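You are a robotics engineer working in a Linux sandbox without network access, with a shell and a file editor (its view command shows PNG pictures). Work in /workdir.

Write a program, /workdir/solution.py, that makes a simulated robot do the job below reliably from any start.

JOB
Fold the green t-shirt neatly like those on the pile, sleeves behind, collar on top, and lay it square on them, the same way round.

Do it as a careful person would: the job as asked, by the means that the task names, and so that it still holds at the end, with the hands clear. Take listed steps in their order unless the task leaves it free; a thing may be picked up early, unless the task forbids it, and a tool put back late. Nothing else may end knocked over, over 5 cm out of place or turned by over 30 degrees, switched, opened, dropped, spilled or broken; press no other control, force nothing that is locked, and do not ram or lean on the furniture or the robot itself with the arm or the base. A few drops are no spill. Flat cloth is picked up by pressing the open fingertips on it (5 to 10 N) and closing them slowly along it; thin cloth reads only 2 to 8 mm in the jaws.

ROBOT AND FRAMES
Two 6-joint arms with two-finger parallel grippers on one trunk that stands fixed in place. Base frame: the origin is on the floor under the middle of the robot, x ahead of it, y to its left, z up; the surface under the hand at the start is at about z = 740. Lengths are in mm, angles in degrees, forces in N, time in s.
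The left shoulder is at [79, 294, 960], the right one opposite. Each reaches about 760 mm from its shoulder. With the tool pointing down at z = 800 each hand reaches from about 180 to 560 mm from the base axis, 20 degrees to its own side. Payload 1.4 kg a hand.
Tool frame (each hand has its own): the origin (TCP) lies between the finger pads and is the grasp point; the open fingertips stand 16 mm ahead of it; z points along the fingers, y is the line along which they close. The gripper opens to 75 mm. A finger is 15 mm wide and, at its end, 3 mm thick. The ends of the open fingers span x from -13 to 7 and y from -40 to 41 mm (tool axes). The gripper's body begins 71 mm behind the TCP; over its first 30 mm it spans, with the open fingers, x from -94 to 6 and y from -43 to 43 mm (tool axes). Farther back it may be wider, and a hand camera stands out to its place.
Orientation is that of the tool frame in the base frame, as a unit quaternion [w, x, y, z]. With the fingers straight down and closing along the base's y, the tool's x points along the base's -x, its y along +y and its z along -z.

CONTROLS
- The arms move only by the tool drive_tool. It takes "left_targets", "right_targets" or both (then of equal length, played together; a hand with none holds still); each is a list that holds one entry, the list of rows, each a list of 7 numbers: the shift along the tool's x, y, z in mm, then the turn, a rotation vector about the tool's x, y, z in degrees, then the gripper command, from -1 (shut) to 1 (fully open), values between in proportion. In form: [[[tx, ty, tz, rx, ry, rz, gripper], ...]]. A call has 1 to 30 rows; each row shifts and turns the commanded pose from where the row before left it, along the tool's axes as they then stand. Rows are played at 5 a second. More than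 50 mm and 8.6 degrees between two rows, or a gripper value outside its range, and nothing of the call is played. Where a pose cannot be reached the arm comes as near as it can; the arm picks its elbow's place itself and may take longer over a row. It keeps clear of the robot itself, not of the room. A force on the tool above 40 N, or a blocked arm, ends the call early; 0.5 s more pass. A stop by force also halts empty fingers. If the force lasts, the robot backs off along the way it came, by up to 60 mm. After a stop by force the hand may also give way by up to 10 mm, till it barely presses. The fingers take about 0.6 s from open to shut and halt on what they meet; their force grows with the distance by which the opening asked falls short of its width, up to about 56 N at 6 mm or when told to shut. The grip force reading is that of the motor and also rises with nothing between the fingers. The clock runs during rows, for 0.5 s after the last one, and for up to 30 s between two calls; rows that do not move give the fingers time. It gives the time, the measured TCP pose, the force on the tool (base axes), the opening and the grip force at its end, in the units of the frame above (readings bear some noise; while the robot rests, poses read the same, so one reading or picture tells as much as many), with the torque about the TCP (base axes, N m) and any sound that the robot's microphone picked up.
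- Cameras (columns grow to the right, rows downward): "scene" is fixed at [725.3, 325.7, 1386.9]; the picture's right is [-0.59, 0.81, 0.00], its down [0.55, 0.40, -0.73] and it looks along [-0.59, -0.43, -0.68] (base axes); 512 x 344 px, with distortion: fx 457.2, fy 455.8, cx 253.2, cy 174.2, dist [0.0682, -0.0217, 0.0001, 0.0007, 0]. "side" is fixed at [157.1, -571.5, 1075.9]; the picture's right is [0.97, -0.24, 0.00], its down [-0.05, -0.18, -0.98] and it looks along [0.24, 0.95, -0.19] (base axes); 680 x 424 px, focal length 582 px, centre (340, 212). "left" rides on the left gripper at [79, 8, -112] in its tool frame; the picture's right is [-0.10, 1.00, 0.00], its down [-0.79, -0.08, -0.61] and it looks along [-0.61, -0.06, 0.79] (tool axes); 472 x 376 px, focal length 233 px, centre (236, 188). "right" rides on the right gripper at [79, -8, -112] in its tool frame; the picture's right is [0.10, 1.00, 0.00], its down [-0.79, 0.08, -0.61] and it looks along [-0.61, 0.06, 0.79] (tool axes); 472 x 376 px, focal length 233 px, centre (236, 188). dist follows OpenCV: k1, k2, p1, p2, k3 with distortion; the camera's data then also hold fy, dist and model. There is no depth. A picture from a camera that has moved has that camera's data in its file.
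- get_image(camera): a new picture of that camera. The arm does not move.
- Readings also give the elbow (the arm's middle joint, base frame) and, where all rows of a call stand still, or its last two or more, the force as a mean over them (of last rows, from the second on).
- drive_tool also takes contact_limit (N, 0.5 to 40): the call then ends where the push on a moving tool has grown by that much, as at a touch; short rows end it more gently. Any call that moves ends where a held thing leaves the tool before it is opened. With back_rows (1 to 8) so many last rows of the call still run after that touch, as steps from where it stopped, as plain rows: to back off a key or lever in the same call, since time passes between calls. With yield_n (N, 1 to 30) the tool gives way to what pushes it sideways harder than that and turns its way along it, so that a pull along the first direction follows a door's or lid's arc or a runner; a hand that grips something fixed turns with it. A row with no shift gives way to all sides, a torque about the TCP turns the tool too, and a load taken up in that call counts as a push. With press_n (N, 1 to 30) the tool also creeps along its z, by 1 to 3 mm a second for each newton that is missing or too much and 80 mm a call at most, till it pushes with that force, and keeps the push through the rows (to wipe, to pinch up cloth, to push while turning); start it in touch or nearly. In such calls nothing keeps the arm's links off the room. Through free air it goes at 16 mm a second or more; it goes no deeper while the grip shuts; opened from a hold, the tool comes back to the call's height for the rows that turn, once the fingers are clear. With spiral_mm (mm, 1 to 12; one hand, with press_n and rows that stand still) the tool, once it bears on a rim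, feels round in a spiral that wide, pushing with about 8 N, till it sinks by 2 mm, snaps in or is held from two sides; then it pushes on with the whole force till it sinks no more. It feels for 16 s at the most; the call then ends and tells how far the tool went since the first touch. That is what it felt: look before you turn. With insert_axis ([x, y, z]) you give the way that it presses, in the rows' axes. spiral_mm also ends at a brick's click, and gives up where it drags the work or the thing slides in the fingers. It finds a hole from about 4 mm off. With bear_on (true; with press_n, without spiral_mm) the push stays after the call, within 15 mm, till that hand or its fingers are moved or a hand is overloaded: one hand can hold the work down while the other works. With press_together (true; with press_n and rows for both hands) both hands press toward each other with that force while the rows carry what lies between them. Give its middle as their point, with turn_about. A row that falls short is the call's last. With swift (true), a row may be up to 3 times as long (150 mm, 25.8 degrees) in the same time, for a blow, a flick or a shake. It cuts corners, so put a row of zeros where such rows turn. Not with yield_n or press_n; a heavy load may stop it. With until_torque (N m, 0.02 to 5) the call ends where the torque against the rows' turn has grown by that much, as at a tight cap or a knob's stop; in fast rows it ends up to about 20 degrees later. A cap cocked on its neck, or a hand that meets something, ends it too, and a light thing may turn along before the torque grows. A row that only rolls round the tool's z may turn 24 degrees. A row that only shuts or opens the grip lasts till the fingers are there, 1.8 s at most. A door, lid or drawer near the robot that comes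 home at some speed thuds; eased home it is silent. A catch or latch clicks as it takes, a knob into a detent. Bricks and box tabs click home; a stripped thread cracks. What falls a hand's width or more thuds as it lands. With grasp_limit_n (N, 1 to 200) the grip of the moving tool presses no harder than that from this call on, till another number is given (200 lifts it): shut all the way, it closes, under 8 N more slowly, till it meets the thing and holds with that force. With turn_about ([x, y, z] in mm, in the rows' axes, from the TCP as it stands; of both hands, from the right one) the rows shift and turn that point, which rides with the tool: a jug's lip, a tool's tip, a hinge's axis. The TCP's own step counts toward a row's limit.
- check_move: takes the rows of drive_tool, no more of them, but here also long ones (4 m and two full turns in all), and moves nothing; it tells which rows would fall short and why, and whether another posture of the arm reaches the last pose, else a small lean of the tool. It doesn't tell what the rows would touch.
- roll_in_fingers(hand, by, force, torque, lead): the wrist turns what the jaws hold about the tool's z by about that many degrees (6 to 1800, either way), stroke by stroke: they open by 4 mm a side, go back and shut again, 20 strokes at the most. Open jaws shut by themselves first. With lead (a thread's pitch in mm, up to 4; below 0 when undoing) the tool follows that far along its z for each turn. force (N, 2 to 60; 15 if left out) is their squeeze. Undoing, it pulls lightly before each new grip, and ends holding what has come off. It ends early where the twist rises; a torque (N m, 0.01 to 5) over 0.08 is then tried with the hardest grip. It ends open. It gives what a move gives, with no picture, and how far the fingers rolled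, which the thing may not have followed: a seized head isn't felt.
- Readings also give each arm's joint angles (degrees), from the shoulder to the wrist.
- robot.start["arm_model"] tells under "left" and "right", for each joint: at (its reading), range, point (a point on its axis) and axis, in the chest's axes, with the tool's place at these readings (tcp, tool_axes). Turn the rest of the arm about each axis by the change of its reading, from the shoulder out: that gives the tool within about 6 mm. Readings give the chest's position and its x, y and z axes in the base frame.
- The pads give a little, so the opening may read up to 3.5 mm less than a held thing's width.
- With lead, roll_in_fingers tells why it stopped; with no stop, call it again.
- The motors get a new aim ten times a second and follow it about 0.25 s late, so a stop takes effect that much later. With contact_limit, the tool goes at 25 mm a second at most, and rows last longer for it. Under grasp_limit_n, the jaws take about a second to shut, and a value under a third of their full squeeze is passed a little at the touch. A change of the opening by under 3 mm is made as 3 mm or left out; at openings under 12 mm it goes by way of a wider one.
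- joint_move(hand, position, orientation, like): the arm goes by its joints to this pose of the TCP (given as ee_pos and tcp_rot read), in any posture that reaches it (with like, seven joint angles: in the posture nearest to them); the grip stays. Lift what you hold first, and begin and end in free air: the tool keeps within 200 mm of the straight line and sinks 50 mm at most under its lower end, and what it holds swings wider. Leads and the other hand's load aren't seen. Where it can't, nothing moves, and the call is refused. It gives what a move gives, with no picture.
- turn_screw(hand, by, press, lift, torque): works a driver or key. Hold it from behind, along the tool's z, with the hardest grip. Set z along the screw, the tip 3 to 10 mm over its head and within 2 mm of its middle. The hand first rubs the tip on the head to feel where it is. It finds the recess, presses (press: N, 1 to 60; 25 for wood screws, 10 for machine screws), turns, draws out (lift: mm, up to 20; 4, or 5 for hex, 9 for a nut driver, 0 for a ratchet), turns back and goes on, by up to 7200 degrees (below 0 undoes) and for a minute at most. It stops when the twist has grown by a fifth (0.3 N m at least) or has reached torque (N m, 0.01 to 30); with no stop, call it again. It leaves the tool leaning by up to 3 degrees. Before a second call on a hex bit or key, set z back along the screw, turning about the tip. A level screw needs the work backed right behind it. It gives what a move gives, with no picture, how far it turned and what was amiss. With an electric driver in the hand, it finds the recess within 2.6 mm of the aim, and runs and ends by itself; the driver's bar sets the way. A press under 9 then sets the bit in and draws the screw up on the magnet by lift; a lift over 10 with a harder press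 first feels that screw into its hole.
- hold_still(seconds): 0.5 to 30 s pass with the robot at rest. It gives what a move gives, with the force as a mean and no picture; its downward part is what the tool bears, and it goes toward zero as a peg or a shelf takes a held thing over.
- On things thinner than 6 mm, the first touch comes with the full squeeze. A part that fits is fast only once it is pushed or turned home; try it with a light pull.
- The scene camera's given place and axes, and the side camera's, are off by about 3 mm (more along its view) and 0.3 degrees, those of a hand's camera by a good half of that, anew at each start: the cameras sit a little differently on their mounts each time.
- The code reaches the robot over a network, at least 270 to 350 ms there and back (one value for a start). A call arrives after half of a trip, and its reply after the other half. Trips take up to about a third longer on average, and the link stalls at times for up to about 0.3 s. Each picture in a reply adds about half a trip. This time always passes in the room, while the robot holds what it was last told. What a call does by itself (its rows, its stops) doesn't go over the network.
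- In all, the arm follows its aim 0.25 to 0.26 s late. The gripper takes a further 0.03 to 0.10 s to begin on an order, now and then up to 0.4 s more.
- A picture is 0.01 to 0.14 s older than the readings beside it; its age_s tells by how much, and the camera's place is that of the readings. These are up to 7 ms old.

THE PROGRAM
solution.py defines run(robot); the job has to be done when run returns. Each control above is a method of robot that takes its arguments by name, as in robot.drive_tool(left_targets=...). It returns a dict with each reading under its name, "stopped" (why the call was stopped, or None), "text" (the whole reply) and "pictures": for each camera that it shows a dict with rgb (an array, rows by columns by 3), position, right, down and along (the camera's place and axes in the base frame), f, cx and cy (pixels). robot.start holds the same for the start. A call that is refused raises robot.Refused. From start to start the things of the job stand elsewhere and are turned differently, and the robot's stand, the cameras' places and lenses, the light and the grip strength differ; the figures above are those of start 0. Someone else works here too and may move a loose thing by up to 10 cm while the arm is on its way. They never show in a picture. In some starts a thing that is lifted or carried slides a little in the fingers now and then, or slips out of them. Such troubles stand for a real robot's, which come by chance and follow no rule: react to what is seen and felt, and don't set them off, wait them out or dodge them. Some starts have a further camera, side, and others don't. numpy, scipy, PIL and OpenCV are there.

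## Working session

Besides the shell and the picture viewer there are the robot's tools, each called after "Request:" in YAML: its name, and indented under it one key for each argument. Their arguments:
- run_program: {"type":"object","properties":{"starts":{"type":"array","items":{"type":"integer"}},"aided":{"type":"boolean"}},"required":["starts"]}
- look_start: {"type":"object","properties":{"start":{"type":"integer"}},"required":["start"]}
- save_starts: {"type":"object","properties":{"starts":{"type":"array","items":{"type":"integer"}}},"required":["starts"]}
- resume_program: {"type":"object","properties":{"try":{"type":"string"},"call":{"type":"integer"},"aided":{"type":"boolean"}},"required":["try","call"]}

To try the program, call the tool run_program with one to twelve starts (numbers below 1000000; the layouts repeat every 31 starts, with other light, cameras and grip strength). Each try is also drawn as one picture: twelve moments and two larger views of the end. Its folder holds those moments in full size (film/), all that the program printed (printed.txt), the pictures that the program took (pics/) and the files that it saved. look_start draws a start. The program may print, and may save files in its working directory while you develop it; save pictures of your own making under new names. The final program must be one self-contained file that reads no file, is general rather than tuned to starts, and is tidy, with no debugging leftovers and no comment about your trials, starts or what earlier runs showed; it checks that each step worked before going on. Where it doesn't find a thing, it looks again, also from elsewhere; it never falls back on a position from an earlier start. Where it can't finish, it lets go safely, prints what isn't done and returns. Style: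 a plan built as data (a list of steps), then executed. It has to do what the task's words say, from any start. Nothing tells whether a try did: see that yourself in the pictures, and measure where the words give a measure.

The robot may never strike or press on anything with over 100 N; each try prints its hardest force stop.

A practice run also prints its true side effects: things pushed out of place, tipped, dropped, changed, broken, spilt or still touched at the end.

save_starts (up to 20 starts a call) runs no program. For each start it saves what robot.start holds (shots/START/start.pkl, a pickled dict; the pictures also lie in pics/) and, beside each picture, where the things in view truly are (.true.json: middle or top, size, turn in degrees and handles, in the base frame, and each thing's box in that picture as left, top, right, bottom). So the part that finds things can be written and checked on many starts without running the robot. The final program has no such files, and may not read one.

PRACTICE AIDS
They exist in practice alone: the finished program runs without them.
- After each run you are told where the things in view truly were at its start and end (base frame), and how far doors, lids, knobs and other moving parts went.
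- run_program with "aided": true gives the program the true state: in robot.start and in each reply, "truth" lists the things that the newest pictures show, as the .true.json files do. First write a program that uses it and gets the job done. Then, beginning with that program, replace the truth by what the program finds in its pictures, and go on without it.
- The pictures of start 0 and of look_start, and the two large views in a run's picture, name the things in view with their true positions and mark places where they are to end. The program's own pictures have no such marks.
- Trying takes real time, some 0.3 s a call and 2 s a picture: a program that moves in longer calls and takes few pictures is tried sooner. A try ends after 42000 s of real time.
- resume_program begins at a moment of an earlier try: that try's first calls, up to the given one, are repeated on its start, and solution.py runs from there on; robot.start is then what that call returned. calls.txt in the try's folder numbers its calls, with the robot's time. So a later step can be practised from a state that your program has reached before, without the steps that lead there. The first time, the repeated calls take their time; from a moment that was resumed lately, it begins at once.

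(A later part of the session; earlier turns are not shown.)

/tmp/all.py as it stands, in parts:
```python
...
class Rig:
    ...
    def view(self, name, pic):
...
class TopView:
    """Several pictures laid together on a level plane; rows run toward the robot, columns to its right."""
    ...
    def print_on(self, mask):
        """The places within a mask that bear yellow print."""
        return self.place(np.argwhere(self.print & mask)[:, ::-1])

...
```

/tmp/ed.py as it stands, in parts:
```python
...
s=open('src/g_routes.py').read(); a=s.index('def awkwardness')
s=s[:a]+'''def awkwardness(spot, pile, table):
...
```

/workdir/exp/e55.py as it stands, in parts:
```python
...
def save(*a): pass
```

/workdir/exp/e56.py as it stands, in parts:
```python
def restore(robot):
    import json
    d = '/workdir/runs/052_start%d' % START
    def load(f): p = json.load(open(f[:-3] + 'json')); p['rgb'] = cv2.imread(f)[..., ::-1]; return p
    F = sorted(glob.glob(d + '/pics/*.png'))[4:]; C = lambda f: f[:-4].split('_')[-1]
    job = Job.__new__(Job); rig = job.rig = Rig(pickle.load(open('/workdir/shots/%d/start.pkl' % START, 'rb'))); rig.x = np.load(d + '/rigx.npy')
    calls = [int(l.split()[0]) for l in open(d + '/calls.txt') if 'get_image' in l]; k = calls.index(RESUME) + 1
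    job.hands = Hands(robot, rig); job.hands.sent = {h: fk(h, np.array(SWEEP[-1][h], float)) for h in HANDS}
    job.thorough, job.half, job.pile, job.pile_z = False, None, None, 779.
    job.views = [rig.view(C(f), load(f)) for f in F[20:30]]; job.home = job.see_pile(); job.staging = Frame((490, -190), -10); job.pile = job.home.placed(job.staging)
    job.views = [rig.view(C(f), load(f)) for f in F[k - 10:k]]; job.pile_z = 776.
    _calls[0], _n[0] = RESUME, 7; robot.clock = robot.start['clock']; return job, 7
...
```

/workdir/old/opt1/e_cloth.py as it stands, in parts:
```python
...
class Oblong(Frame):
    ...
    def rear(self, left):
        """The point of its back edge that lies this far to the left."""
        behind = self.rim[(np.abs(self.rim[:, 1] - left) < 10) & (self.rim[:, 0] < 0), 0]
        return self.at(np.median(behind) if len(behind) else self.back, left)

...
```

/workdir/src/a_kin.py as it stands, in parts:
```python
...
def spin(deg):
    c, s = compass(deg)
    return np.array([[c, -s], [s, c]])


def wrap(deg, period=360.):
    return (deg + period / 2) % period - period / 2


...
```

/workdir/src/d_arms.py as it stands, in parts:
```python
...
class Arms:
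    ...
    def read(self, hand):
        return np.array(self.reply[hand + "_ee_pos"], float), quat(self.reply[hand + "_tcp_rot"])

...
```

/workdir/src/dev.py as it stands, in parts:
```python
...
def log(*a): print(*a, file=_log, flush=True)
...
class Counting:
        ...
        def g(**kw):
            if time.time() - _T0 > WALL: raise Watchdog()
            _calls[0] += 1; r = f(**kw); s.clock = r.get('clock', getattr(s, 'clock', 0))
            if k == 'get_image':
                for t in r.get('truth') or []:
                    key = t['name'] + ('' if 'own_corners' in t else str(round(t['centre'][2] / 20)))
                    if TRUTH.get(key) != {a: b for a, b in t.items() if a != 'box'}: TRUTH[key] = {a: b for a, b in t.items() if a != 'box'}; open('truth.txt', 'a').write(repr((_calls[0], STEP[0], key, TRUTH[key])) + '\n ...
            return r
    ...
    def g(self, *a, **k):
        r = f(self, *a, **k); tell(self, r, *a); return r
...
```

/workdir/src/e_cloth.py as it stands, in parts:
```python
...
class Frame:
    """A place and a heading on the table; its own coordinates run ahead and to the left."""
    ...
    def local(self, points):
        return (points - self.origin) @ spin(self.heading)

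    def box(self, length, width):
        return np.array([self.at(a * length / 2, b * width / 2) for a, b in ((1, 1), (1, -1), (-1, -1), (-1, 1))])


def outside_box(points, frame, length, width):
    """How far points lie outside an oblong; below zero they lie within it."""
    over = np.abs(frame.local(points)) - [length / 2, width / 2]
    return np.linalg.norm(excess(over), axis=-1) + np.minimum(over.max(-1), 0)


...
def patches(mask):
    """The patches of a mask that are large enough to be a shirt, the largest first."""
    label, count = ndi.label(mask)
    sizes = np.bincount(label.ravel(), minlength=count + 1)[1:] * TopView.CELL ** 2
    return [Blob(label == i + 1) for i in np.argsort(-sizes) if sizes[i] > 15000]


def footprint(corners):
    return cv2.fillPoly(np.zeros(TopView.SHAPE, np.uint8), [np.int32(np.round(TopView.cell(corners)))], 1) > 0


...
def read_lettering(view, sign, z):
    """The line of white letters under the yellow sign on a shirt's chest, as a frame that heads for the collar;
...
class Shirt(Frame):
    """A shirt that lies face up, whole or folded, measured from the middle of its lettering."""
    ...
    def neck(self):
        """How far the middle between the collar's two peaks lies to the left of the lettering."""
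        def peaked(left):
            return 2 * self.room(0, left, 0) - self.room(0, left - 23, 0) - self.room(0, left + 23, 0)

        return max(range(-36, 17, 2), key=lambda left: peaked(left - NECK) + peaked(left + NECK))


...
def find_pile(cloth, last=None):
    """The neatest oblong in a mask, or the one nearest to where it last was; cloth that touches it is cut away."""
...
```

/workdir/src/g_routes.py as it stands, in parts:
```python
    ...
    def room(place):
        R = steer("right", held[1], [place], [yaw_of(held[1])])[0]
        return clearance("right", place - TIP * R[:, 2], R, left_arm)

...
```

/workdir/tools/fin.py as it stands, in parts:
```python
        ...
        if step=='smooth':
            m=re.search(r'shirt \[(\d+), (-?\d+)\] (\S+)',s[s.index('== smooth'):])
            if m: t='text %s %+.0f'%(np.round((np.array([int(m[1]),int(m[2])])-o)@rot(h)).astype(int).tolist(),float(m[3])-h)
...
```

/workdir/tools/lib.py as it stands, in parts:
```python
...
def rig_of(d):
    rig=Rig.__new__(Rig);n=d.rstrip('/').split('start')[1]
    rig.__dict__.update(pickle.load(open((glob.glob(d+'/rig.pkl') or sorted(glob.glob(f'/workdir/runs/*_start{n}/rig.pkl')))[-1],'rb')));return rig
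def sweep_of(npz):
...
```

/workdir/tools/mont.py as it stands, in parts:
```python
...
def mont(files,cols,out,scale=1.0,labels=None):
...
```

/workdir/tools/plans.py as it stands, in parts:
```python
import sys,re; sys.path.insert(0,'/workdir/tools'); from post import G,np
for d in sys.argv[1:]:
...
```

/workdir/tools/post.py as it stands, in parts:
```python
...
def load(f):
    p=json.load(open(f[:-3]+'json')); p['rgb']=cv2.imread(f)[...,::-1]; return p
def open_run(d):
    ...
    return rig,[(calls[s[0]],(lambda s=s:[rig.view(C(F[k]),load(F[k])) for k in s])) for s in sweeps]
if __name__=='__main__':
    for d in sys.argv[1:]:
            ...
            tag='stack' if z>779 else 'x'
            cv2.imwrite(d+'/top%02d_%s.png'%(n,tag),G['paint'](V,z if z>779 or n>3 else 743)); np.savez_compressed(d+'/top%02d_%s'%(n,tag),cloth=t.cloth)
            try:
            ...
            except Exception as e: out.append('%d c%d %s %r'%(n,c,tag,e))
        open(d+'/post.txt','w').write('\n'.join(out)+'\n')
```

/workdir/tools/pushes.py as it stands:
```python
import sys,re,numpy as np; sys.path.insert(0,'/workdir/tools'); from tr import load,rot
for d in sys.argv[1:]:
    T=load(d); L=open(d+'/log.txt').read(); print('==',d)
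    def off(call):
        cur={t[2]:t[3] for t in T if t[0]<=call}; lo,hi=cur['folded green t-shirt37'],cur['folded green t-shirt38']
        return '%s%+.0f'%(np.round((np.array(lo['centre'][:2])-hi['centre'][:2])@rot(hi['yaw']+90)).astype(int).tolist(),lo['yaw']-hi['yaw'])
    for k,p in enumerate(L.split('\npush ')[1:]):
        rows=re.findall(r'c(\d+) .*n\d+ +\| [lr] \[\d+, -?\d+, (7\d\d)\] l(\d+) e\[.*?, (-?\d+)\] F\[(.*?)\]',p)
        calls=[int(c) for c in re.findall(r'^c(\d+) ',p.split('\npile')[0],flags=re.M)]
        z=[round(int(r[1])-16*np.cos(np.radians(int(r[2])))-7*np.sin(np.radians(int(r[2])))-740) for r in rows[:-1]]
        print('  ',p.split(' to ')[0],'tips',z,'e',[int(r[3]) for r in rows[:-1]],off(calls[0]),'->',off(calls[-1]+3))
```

```bash
cd /workdir; d=runs/$(ls runs | tail -1); echo $d; python3 tools/pushes.py $d | cut -c1-170; grep -E "^(pile|push|shirt|pinched|#)" $d/log.txt | cut -c1-170; ls $d | grep -E "snap|png"; cat tools/mont.py | head -12
```

```text
runs/056_start785
== runs/056_start785
   left 1.0 e -10 tips [18, 13, 9, 12, 13, 14, 15] e [9, 4, 6, 14, 18, 19, 20] [4, 3]-2 -> [5, 2]-2
   right -1.0 e 10 tips [14, 3, 4, 3, 4, 4, 7] e [5, -6, -7, -8, -8, -9, -5] [5, 2]-2 -> [3, 5]-3
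   right 1.0 e -10 tips [18, 2, 10, 6, 4, 6, 8] e [7, -10, -6, -6, -8, -8, -7] [3, 5]-3 -> [4, 0]-2
pile [484, -495] -8 L344 W276 neck6 fill0.97
pile [482, -197] -10 L347 W275 neck2 fill0.98
shirt [384, 312] -20.6 n1 neck -24 sides [241.0, 185.0] back [96.0, 93.0, 84.0] front [229.0, 248.0, 248.0, 253.0, 240.0]
pinched [('left', [262, 216], -21, [0, 0], 7.2)]
pinched [('right', [505, 106], -6, [6, 10], 6.1)]
# span 298
pile [473, -198] -9 L354 W282 neck-3 fill0.97
# top825 [[-187,-130],[145,-121],[122,147],[-199,124]] n[149,2]
pile [473, -198] -9 L355 W283 neck-4 fill0.97
shirt [392, -188] -6.2 n1 neck -10 sides [136.0, 141.0] back [81.0, 98.0, 90.0] front [230.0, 255.0, 247.0, 251.0, 231.0]
# top821 [[-188,-138],[145,-121],[122,147],[-199,124]] n[149,2]
# stack [473, -198] -9 L355 W283 neck-4 fill0.97
pile [473, -198] -9 L355 W283 neck-4 fill0.97
push left 1.0 e -10 to [473, -318] -4 home [484, -495] -8
pile [485, -316] -2 L352 W283 neck-1 fill0.98
push right -1.0 e 10 to [488, -423] -7 home [484, -495] -8
pile [483, -424] -9 L350 W290 neck1 fill0.97
push right 1.0 e -10 to [481, -494] -7 home [484, -495] -8
pile [474, -498] -4 L351 W289 neck3 fill0.97
pile [474, -498] -4 L351 W289 neck3 fill0.97
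# home [-10, -4] 4
film.png
insp_a_L.png
insp_a_R.png
snap222_fold_sides_scene.png
snap223_fold_sides_side.png
snap225_fold_sides_scene.png
snap226_fold_sides_side.png
snap228_fold_sides_scene.png
snap229_fold_sides_side.png
top07_fold_sides.png
top08_smooth.png
top09_return_pile.png
top10_return_pile.png
top11_return_pile.png
import sys,cv2,numpy as np
def mont(files,cols,out,scale=1.0,labels=None):
    ims=[cv2.imread(f) if isinstance(f,str) else f for f in files]
    ims=[cv2.resize(i,None,fx=scale,fy=scale,interpolation=cv2.INTER_AREA if scale<1 else cv2.INTER_CUBIC) for i in ims]
    h=max(i.shape[0] for i in ims);w=max(i.shape[1] for i in ims)
    rows=(len(ims)+cols-1)//cols
    M=np.zeros((rows*h,cols*w,3),np.uint8)
    for k,i in enumerate(ims):
        if i.ndim==2: i=cv2.cvtColor(i,cv2.COLOR_GRAY2BGR)
        i=i.copy()
        l=labels[k] if labels else (files[k].split('/')[-1][:-4] if isinstance(files[k],str) else str(k))
        cv2.putText(i,l,(3,14),0,0.5,(0,0,0),3);cv2.putText(i,l,(3,14),0,0.5,(0,255,255),1)
```

```bash
cd /workdir && python3 - <<'E'
import sys,glob,cv2; sys.path.insert(0,'tools'); from mont import mont
d='runs/056_start785/'
F=sorted(glob.glob(d+'snap*side*')); I=[cv2.resize(cv2.imread(f),(545,340)) for f in F]+[cv2.resize(cv2.imread(d+'top08_smooth.png')[130:350,370:610],None,fx=1.54,fy=1.54),cv2.imread(d+'insp_a_L.png')[::-1,::-1][36:],cv2.imread(d+'snap222_fold_sides_scene.png')[:340]]
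mont(I,3,'v/a.png')
E
```

```text
(no output)
```

View /workdir/v/a.png

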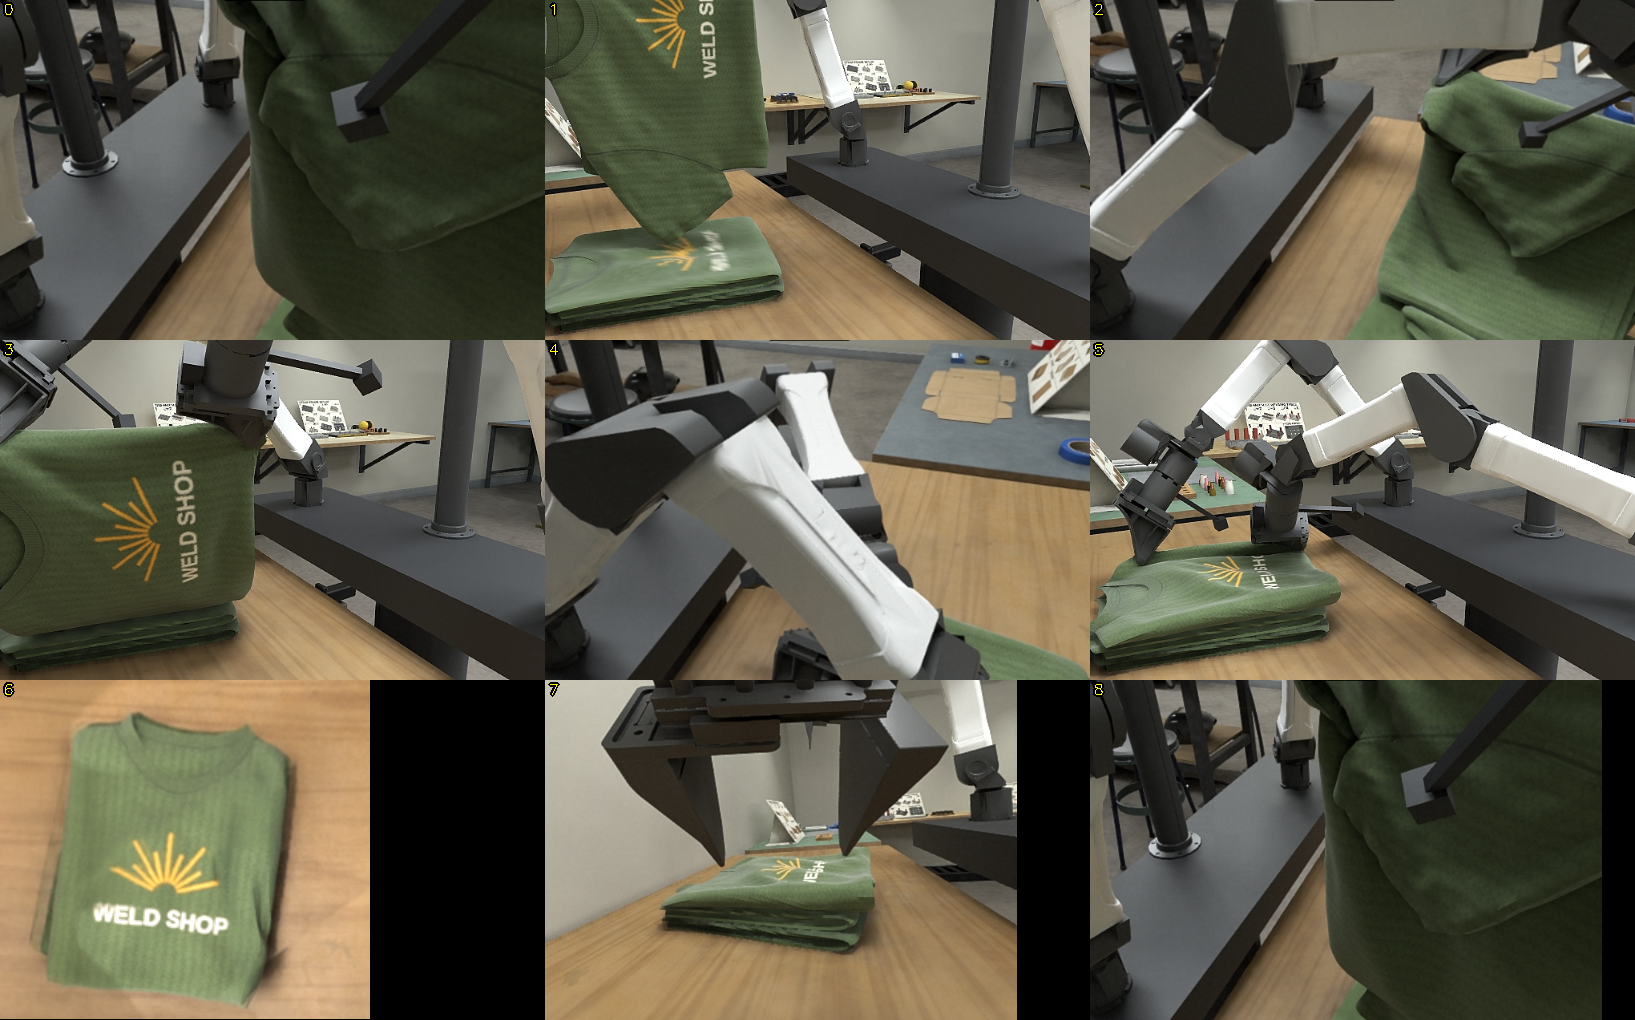

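```bash
cd /workdir; python3 - <<'E'
import sys,glob,re; sys.path.insert(0,'tools'); from post import *
globals().update({k:G[k] for k in 'Frame TopView patches find_pile outside_box read_lettering wrap'.split()})
for d in sorted(glob.glob('runs/052*')):
    rig,S=open_run(d); n=int(re.search(r'(\d+) c\d+ stack',open(d+'/post.txt').read())[1]); V=S[n][1](); z=790
    t=TopView(V,rig.table,z); p=find_pile(t.cloth); st=patches(t.cloth)[0]; sign=np.median(t.print_on(st.mask),0)
    R=[r for r in (read_lettering(v,sign,z+11) for v in V) if r]
    print(d[-3:],round(np.percentile(outside_box(st.rim,p,p.length,p.width),97)),[(p.local(r.origin).round().tolist(),round(wrap(r.heading-p.heading))) for r in R], sign.round())
E
sed -n '294,320p' runs/052_start777/calls.txt | tr '\n' ';'
```

```text
775 4 [([-80.0, 2.0], -1)] [ 456. -212.]
776 4 [] [ 419. -188.]
777 19 [] [ 410. -214.]
778 6 [] [ 412. -164.]
779 14 [([-84.0, 1.0], 3)] [ 414. -192.]
780 12 [([-88.0, -11.0], 2)] [ 436. -208.]
781 6 [([-79.0, -4.0], 0)] [ 436. -190.]
783 16 [([-87.0, -7.0], 2)] [ 418. -178.]
784 6 [] [ 444. -178.]
785 4 [([-82.0, 0.0], 3)] [ 450. -196.]
786 6 [([-84.0, -1.0], 0)] [ 416. -254.]
787 6 [([-79.0, 7.0], 0)] [ 478. -196.]
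294 413.8 s get_image;295 416.9 s drive_tool;296 418.8 s drive_tool;297 419.1 s get_image;298 421.2 s drive_tool;299 422.9 s drive_tool;300 423.3 s get_image;301 425.1 s drive_tool;302 425.4 s get_image;303 427.4 s drive_tool;304 427.8 s get_image;305 428.4 s get_image;306 430.0 s drive_tool;307 430.3 s get_image;308 430.9 s get_image;309 432.7 s drive_tool;310 433.2 s get_image;311 433.8 s get_image;312 435.4 s drive_tool;313 435.9 s get_image;314 436.5 s get_image;315 438.5 s drive_tool;316 438.9 s get_image;317 439.4 s get_image;318 441.4 s drive_tool;319 441.8 s get_image;320 442.3 s get_image;
```

```bash
cd /workdir && cat > tools/fin2.py <<'E'
"""after post.py: outline of the bare pile and of the stack in the bare pile's frame; sheets v/a.png (after fold) and v/b.png (end)"""
import sys,re,glob,cv2,numpy as np
from scipy import ndimage as ndi
def rot(a): c,s=np.cos(np.radians(a)),np.sin(np.radians(a)); return np.array([[c,-s],[s,c]])
A=[[],[]];T=[[],[]]
for d in sys.argv[1:]:
    L=re.findall(r'(\d+) c\d+ (\w+) pile \[(\d+), (-?\d+)\] (\S+) L(\d+) W(\d+)',open(d+'/post.txt').read()); k=next((i for i,m in enumerate(L) if m[1]=='stack'),len(L)-1)
    m=L[k-1]; o=np.array([int(m[2]),int(m[3])]); h=float(m[4])
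    for j,m in enumerate((L[k-1],L[k])):
        c=np.load(d+'/top%02d_%s.npz'%(int(m[0]),m[1]))['cloth']
        def ext(a,l,da,dl):
            t=np.arange(260.); P=o+np.c_[a+da*t,l+dl*t]@rot(h).T; v=ndi.map_coordinates(c*1.,[(960-P[:,0])/2,(760-P[:,1])/2],order=1); return int(np.argmax(v<.5))
        r=[[ext(a,0,0,s_) for a in(-150,-100,-30,40,110)] for s_ in(1,-1)]+[[ext(0,l,-1,0) for l in(110,0,-110)],[max(ext(0,l,1,0) for l in R) for R in (range(110,135,4),range(40,105,3),range(-105,-40,3),range(-135,-110,4))]]
        A[j].append(sum(r,[]))
    e=(np.array(A[1][-1])-A[0][-1]).tolist(); a,b=L[0],L[-1]
    print(d[-3:],'L',e[:5],'R',e[5:10],'rear',e[10:13],'front',e[13:],'| home',int(b[2])-int(a[2]),int(b[3])-int(a[3]),round(float(b[4])-float(a[4])),'size %sx%s'%b[5:7],'pushes',len(L)-k-1)
    for j,m in enumerate((L[k],L[-1])):
        r,c=int((960-int(m[2]))/2),int((760-int(m[3]))/2); im=np.pad(cv2.imread(d+'/top%02d_%s.png'%(int(m[0]),m[1])),((0,20),(0,60),(0,0)))[r-115:r+115,c-110:c+110]
        im=cv2.resize(im,None,fx=1.5,fy=1.5,interpolation=cv2.INTER_CUBIC); cv2.putText(im,d[-3:],(4,16),0,.55,(0,255,255),2); T[j].append(im)
print('bare',np.round(np.mean(A[0],0)).astype(int).tolist()); D=np.array(A[1])-A[0]; print('mean',D.mean(0).round().astype(int).tolist()); print('sd  ',D.std(0).round().astype(int).tolist())
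for j,n in enumerate('ab'):
    t=T[j]+[0*T[j][0]]*(-len(T[j])%4); cv2.imwrite('/workdir/v/%s.png'%n,np.vstack([np.hstack(t[i:i+4]) for i in range(0,len(t),4)]))
E
python3 tools/fin2.py runs/052*
```

```text
775 L [0, 0, 0, 0, -2] R [-2, 6, 4, 2, -2] rear [15, 2, 4] front [21, 10, 12, 6] | home 17 7 1 size 359x284 pushes 3
776 L [0, 132, 4, 6, 2] R [2, 0, 2, 0, 2] rear [3, -3, 0] front [23, 13, 10, 9] | home 13 15 -4 size 355x285 pushes 3
777 L [1, -1, 0, 2, 4] R [12, 4, 10, 6, -2] rear [46, 25, 14] front [-6, -6, 2, 0] | home -9 -3 -3 size 364x288 pushes 3
778 L [-2, -4, 4, 6, 9] R [-1, 4, 0, 0, -6] rear [5, 7, 7] front [6, -5, 5, -3] | home 3 2 -2 size 355x279 pushes 3
779 L [-2, 134, -2, 1, 0] R [3, 2, 6, 6, 2] rear [12, 2, -5] front [10, 6, 13, 2] | home 17 6 -4 size 354x285 pushes 3
780 L [0, 0, -3, -2, 0] R [14, 16, 11, 6, 0] rear [35, 20, 13] front [-6, -8, -6, 0] | home -6 -2 5 size 356x294 pushes 5
781 L [-2, -4, -3, -2, -2] R [6, 10, 2, -2, 0] rear [9, 6, 7] front [10, 1, 6, 5] | home 4 0 3 size 354x289 pushes 5
783 L [2, 1, 6, 8, 6] R [0, 12, 14, 12, 6] rear [17, 0, -2] front [-5, -3, 10, 8] | home -12 -10 4 size 352x291 pushes 4
784 L [-3, 137, 6, 6, 7] R [4, 8, 6, 5, 3] rear [-4, -6, -1] front [27, 20, 14, 10] | home 17 6 -6 size 363x291 pushes 4
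785 L [-2, -2, 0, -1, -2] R [10, 16, 10, 7, 4] rear [21, 16, 6] front [-8, -6, -4, -7] | home -1 -3 -3 size 346x314 pushes 4
786 L [-1, -2, 0, 0, 0] R [11, 21, 17, 14, 10] rear [17, 8, 10] front [-3, -8, 1, 5] | home 16 -5 1 size 347x309 pushes 4
787 L [-4, 2, 7, 9, 10] R [4, 8, 10, 8, 2] rear [29, 18, 8] front [-3, -8, -4, -8] | home -6 -7 1 size 350x289 pushes 3
bare [139, 105, 137, 138, 139, 144, 142, 140, 140, 138, 172, 175, 173, 150, 171, 175, 157]
mean [-1, 33, 2, 3, 3, 5, 9, 8, 5, 2, 17, 8, 5, 6, 0, 5, 2]
sd   [2, 59, 3, 4, 4, 5, 6, 5, 5, 4, 14, 9, 6, 12, 9, 7, 6]
```

```bash
cd /workdir; awk '/== fold_sides/,/== smooth/' runs/051_start757/log.txt | grep -vE "n[0-9]+ *$" | cut -c1-175 | tail -22; diff <(sed -n '/def fold_sides/,/def smooth/p' runs/048_start754/solution.py) <(sed -n '/def fold_sides/,/def smooth/p' src/h_job.py); grep -E "^(SIDE|TRAILING|FOLDING|HANGING)" runs/048_start754/solution.py
```

```text
c213 286s r4 n3      | l [272, 199, 769] l4 e[3, -2, 0] F[-2, 0, 4] g74.8
c214 289s r53 n11      | l [270, 199, 762] l4 e[3, -3, 9] F[-2, 1, 9] g6.8
pinched [('left', [268, 201], -22, [1, -1], 6.8)]
c215 291s r55 n6      | l [275, 210, 769] l31 e[4, 1, 0] F[1, 0, 2] g6.2
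c216 293s r79 n8      | r [496, 89, 863] l39 e[1, -2, 6] F[3, 4, 1] g75.0
c217 295s r53 n3      | r [500, 93, 777] l39 e[5, -1, 8] F[-6, -10, 2] g75.0
c218 298s r120 n11      | r [504, 102, 766] l42 e[12, 8, 22] F[5, 6, 4] g6.2
pinched [('right', [506, 91], -12, [9, 9], 6.2)]
c219 300s r85 n6      | l [291, 227, 942] l18 e[-2, -3, -8] F[-4, 0, -3] g6.2 | r [514, 100, 926] l46 e[-3, -4, -20] F[9, 9, 1] g6.1
c220 301s r37 n1      | l [289, 232, 947] l17 e[6, -3, -3] F[5, -2, 0] g6.2 | r [519, 100, 931] l46 e[-8, 0, -14] F[0, 3, -1] g6.1
c221 302s r35 n1      | l [283, 236, 947] l17 e[10, -4, -3] F[7, -2, 2] g6.2 | r [523, 103, 942] l47 e[-13, 8, -4] F[-9, -6, -3] g6.1
# span 283
c222 307s r159 n20      | l [287, -188, 1254] l73 e[7, 2, -8] F[-4, 7, -10] g6.2 | r [522, -324, 1258] l74 e[-2, 2, -4] F[-9, 4, -9] g6.0
c225 313s r154 n18      | l [313, 62, 1061] l39 e[4, 1, -5] F[8, -3, 3] g6.2 | r [563, -19, 1059] l48 e[-5, -4, -6] F[-12, -6, -7] g5.2
c228 319s r197 n17      | l [285, -267, 818] l40 e[7, 2, 8] F[-7, 12, 2] g6.2 | r [543, -316, 814] l43 e[1, 4, 4] F[1, 1, 3] g5.1
c231 321s r84 n5      | l [280, -268, 863] l39 e[2, 1, -17] F[0, 1, -4] g30.2 | r [542, -318, 872] l42 e[0, 2, -8] F[0, 0, -3] g30.2
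c232 324s r18 n9      | r [290, -463, 1029] l10 e[3, -1, -5] F[0, 1, -2] g75.0
c236 329s r2 n7      | l [440, 93, 1112] l27 e[2, -2, 4] F[1, 0, 0] g75.0 | r [366, -524, 1087] l25 e[1, -4, -5] F[4, -7, 5] g75.0
pile [443, -184] -4 L360 W287 neck-14 fill0.97
# top824 [[-191,-118],[142,-133],[139,146],[-196,133]] n[150,-15]
CHECKPOINT 8 call 248 wall 3311
== smooth
6c6
<         below, beside_neck = half.room(0, -SIDE, 180), np.clip(half.neck(), -26, 8) + 4 - SIDE
---
>         below, beside_neck = half.room(0, -SIDE, 180), .7 * half.neck() - SIDE
20c20
<         back = 13 - (below + PEAK) / 2
---
>         back = 14 - (below + PEAK) / 2
SIDE = 130.                 # the side folds run this far from the shirt's middle
HANGING = [(130, 490, 11), (-35, 480, 14)]
TRAILING = [(-35, 430, 14), (5, 367, 12), (40, 327, 10), (75, 315, 9), (180, 298, 6), (213, 276, 4.7)]
FOLDING = [(147, 239, 4), (53, 173, 2), (-30, 90, 1), (-94, 36, 0), (-109, 20, 0)]
```

```bash
cd /workdir && cat > tools/rear.py <<'E'
import sys,re,glob,os,pickle; sys.path.insert(0,'/workdir/tools'); from post import *
from scipy import ndimage as ndi
globals().update({k:G[k] for k in 'Frame TopView patches find_pile outside_box read_lettering wrap Shirt footprint Blob spin'.split()})
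def ext(c,F,a,l,da,dl):
    t=np.arange(100,260.); P=F.origin+np.c_[a+da*t,l+dl*t]@spin(F.heading).T; v=ndi.map_coordinates(c*1.,[(960-P[:,0])/2,(760-P[:,1])/2],order=1); return 100+int(np.argmax(v<.5))
def outline(c,F): return np.array([ext(c,F,0,l,-1,0) for l in(110,0,-110)]+[max(ext(c,F,0,l,1,0) for l in R) for R in (range(110,135,4),range(40,105,3),range(-105,-40,3),range(-135,-110,4))]+[ext(c,F,a,0,0,-1) for a in(-130,110)])
def one(d):
    f=d+'/rear.pkl'
    if os.path.exists(f): return pickle.load(open(f,'rb'))
    r={}
    if os.path.exists(d+'/log.txt'):
        L=open(d+'/log.txt').read(); s=L[L.index('== fold_sides'):]; fr=lambda m:Frame((int(m[1]),int(m[2])),float(m[3]))
        P=fr(re.search(r'pile \[(\d+), (-?\d+)\] (\S+)',s)); line=fr(re.search(r'shirt \[(\d+), (-?\d+)\] (\S+)',s)); text=fr(re.search(r'shirt \[(\d+), (-?\d+)\] (\S+)',s[s.index('== smooth'):]))
        rig=G['Rig'].__new__(G['Rig']); rig.__dict__.update(pickle.load(open(d+'/rig.pkl','rb'))); np.save(d+'/rigx.npy',rig.x)
        z=np.load(sorted(glob.glob(d+'/top*_fetch_pile.npz'))[-1]); bare=z['cloth']; stack=np.load(sorted(glob.glob(d+'/top*_smooth.npz'))[-1])['cloth']
        rig,S=open_run(d); V=[g for c,g in S if c==z['calls'][0]][0]()
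        H=re.findall(r'\| l \[(.*?)\] l(\d+).*?g(\S+) \| r \[(.*?)\] l(\d+)',s[s.index('# span'):])[:3]
        r['hands']=[[*P.local(np.array(eval(h[0]))[:2]),eval(h[0])[2]-eval(h[3])[2],*P.local(np.array(eval(h[3]))[:2])] for h in H]; r['span']=int(re.search(r'# span (\d+)',s)[1]); r['gap']=float(H[0][2])
        r['pinch']=[eval(m) for m in re.findall(r"pinched \[\('\w+', \[.*?\], -?\d+, (\[.*?\])",s)]
    else:
        rig,S=open_run(d); n=int(re.search(r'(\d+) c\d+ stack',open(d+'/post.txt').read())[1]); V=S[n-1][1](); W=S[n][1]()
        bare=TopView(V,rig.table,776).cloth; P=find_pile(bare&footprint(Frame((460,-200),0).box(520,420))); ts=TopView(W,rig.table,790); stack=ts.cloth
        F=sorted(glob.glob(d+'/pics/*.png')); F=[f for f in F if '/000_' not in f]; calls=[int(l.split()[0]) for l in open(d+'/calls.txt') if 'get_image' in l]
        def letters(V,c,z,mask):
            f=F[calls.index(c)+10]; sign=np.median(TopView(V,rig.table,z).print_on(mask),0)
            R=[x for x in (read_lettering(v,sign,z) for v in V+[rig.view(f[:-4].split('_')[-1],load(f))]) if x]; return R[0] if R else None
        line=letters(V,S[n-1][0],749,~footprint(P.outline(60))); text=letters(W,S[n][0],801,stack) or letters(S[n+1][1](),calls[calls.index(S[n+1][0])+6],801,stack)
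    h=Shirt(patches(TopView(V,rig.table).cloth&~footprint(P.box(385,312)))[0],[line])
    r.update(pile=[*P.origin,P.heading],back=[h.room(0,l,180) for l in(-133,0,133)],neck=h.neck(),over=outline(stack,P)-outline(bare,P),text=[*P.local(text.origin),wrap(text.heading-P.heading)] if text else [np.nan]*3,half=h.heading,
             front=[h.room(0,l,0) for l in (.7*h.neck()-133,133)])
    pickle.dump(r,open(f,'wb')); return r
if __name__=='__main__':
    R=lambda x:str(np.round(np.nan_to_num(x,nan=999)).astype(int).tolist()).replace(' ','')
    for d in sys.argv[1:]:
        r=one(d); print(d[-12:-9],d[-3:],'P',R(r['pile']),'back',R(r['back']),'n',r['neck'],'fr',R(r['front']),'OVER',R(r['over'][:3]),R(r['over'][3:7]),R(r['over'][7:]),'text',R(r['text']),*(['sp',r['span'],R(r['hands'][1]),R(r['hands'][2][0]),R(r['pinch'])] if 'span' in r else []),flush=True)
E
(python3 tools/rear.py runs/052* > /tmp/a.txt 2>&1 & python3 tools/rear.py runs/051* runs/048* > /tmp/b.txt 2>&1; wait); cat /tmp/a.txt /tmp/b.txt
```

```text
052 775 P [476,-210,-3] back [104,97,89] n 2 fr [241,245] OVER [14,4,6] [22,8,11,7] [2,-2] text [-78,-1,0]
052 776 P [440,-184,-13] back [100,96,88] n -2 fr [238,246] OVER [3,-2,0] [22,13,9,8] [6,1] text [-81,-7,2]
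052 777 P [447,-216,-11] back [105,104,101] n -10 fr [235,242] OVER [47,25,16] [-7,-7,2,0] [10,-2] text [-94,-8,4]
052 778 P [442,-172,-12] back [98,93,82] n -4 fr [237,240] OVER [7,8,6] [6,-7,4,-3] [2,-4] text [-88,4,5]
052 779 P [442,-191,-11] back [103,100,96] n -14 fr [234,240] OVER [12,2,-4] [10,5,13,4] [5,1] text [-80,-3,4]
052 780 P [479,-201,-9] back [89,95,101] n -10 fr [234,236] OVER [38,20,11] [-8,-8,-6,-2] [17,0] text [-102,-18,3]
052 781 P [460,-184,-11] back [103,101,94] n -2 fr [232,237] OVER [10,6,8] [11,0,5,5] [8,0] text [-81,-9,2]
052 783 P [443,-171,-12] back [99,98,96] n -10 fr [237,245] OVER [17,0,-4] [-2,-2,11,8] [9,7] text [-83,-12,3]
052 784 P [455,-182,-10] back [99,94,87] n -18 fr [231,236] OVER [-4,-5,0] [27,20,16,10] [2,2] text [-73,6,0]
052 785 P [482,-197,-10] back [96,93,83] n -20 fr [222,241] OVER [22,16,7] [-6,-6,-3,-6] [12,5] text [-92,-7,4]
052 786 P [449,-245,-17] back [90,91,86] n -12 fr [228,243] OVER [16,6,10] [-4,-8,2,5] [19,11] text [-89,-11,1]
052 787 P [505,-207,-14] back [100,103,99] n -6 fr [228,239] OVER [28,16,7] [-2,-8,-3,-10] [5,2] text [-90,5,2]
051 751 P [466,-195,-9] back [101,107,100] n -20 fr [224,237] OVER [14,2,-1] [-5,-8,-5,-10] [8,8] text [-79,-6,3] sp 283 [-166,234,2,95,179] -161 [[-1,1],[9,6]]
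051 757 P [455,-186,-5] back [99,106,101] n -20 fr [225,225] OVER [20,4,6] [-17,-18,-22,-16] [10,-2] text [-90,-4,-1] sp 283 [-163,235,2,93,176] -162 [[1,-1],[9,9]]
051 758 P [428,-176,-7] back [95,93,87] n -8 fr [240,246] OVER [0,-14,-14] [-2,-9,-7,-8] [0,-2] text [-77,-1,4] sp 287 [-164,231,3,98,177] -158 [[0,0],[7,9]]
051 763 P [416,-183,-12] back [92,92,85] n -16 fr [237,246] OVER [22,-1,-3] [-14,-18,-11,-8] [10,3] text [-91,-7,6] sp 291 [-165,231,3,103,177] -163 [[2,-1],[9,3]]
051 765 P [457,-207,-12] back [98,91,84] n -12 fr [231,250] OVER [14,2,-4] [-18,-25,-21,-13] [8,0] text [-91,-9,3] sp 286 [-164,232,-3,96,179] -165 [[1,-2],[11,5]]
051 769 P [437,-178,-8] back [98,93,85] n -6 fr [239,244] OVER [-2,-14,-12] [-6,-5,-3,4] [12,0] text [-80,-8,2] sp 277 [-162,229,7,90,179] -161 [[-2,-3],[8,6]]
051 770 P [463,-219,-16] back [96,97,97] n -14 fr [230,241] OVER [18,0,-11] [-4,-10,-8,-2] [6,5] text [-79,-4,4] sp 300 [-165,236,-4,112,177] -162 [[-1,-3],[9,5]]
051 773 P [435,-220,-9] back [94,90,86] n -4 fr [236,245] OVER [-3,-3,-13] [-12,-18,-17,-12] [8,0] text [-89,-5,1] sp 289 [-157,233,1,103,178] -158 [[-2,0],[10,7]]
048 753 P [470,-191,-11] back [98,91,79] n -26 fr [227,245] OVER [10,-6,-8] [-15,-21,-15,-12] [2,-4] text [-87,-1,6] sp 299 [-161,225,-4,113,175] -162 [[0,0],[10,5]]
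048 754 P [488,-195,-10] back [97,94,87] n -6 fr [234,242] OVER [4,-8,0] [-16,-19,-24,-12] [20,23] text [-86,-38,2] sp 280 [-162,226,-7,95,178] -164 [[-2,-4],[9,14]]
048 755 P [473,-208,-13] back [97,96,93] n -4 fr [238,241] OVER [8,0,-12] [-10,-21,-22,-21] [5,-4] text [-81,-2,3] sp 283 [-166,226,0,92,181] -162 [[4,2],[7,7]]
048 761 P [511,-194,-13] back [104,96,86] n -4 fr [240,246] OVER [4,-4,-4] [-18,-20,-21,-25] [10,-6] text [-80,-4,2] sp 273 [-169,221,5,78,180] -166 [[-1,0],[8,6]]
048 762 P [490,-214,-3] back [96,91,82] n -10 fr [244,248] OVER [17,2,-4] [-18,-15,-11,-6] [0,-10] text [-91,-5,4] sp 284 [-166,220,2,93,180] -162 [[0,-2],[9,8]]
048 766 P [462,-211,-10] back [100,94,87] n -6 fr [234,247] OVER [4,-14,-12] [-6,-12,-3,-4] [2,-2] text [-75,-5,3] sp 291 [-165,224,2,97,182] -164 [[-4,-5],[5,4]]
048 772 P [442,-215,-14] back [102,99,88] n -26 fr [223,238] OVER [22,2,-10] [-4,-21,-11,-19] [5,-2] text [-93,2,6] sp 295 [-168,222,1,106,177] -164 [[-1,-2],[6,2]]
048 774 P [488,-199,-10] back [97,96,90] n -10 fr [234,240] OVER [13,-2,-4] [-15,-23,-18,-22] [6,2] text [-90,1,3] sp 280 [-160,229,-3,96,177] -164 [[-1,1],[7,11]]
```

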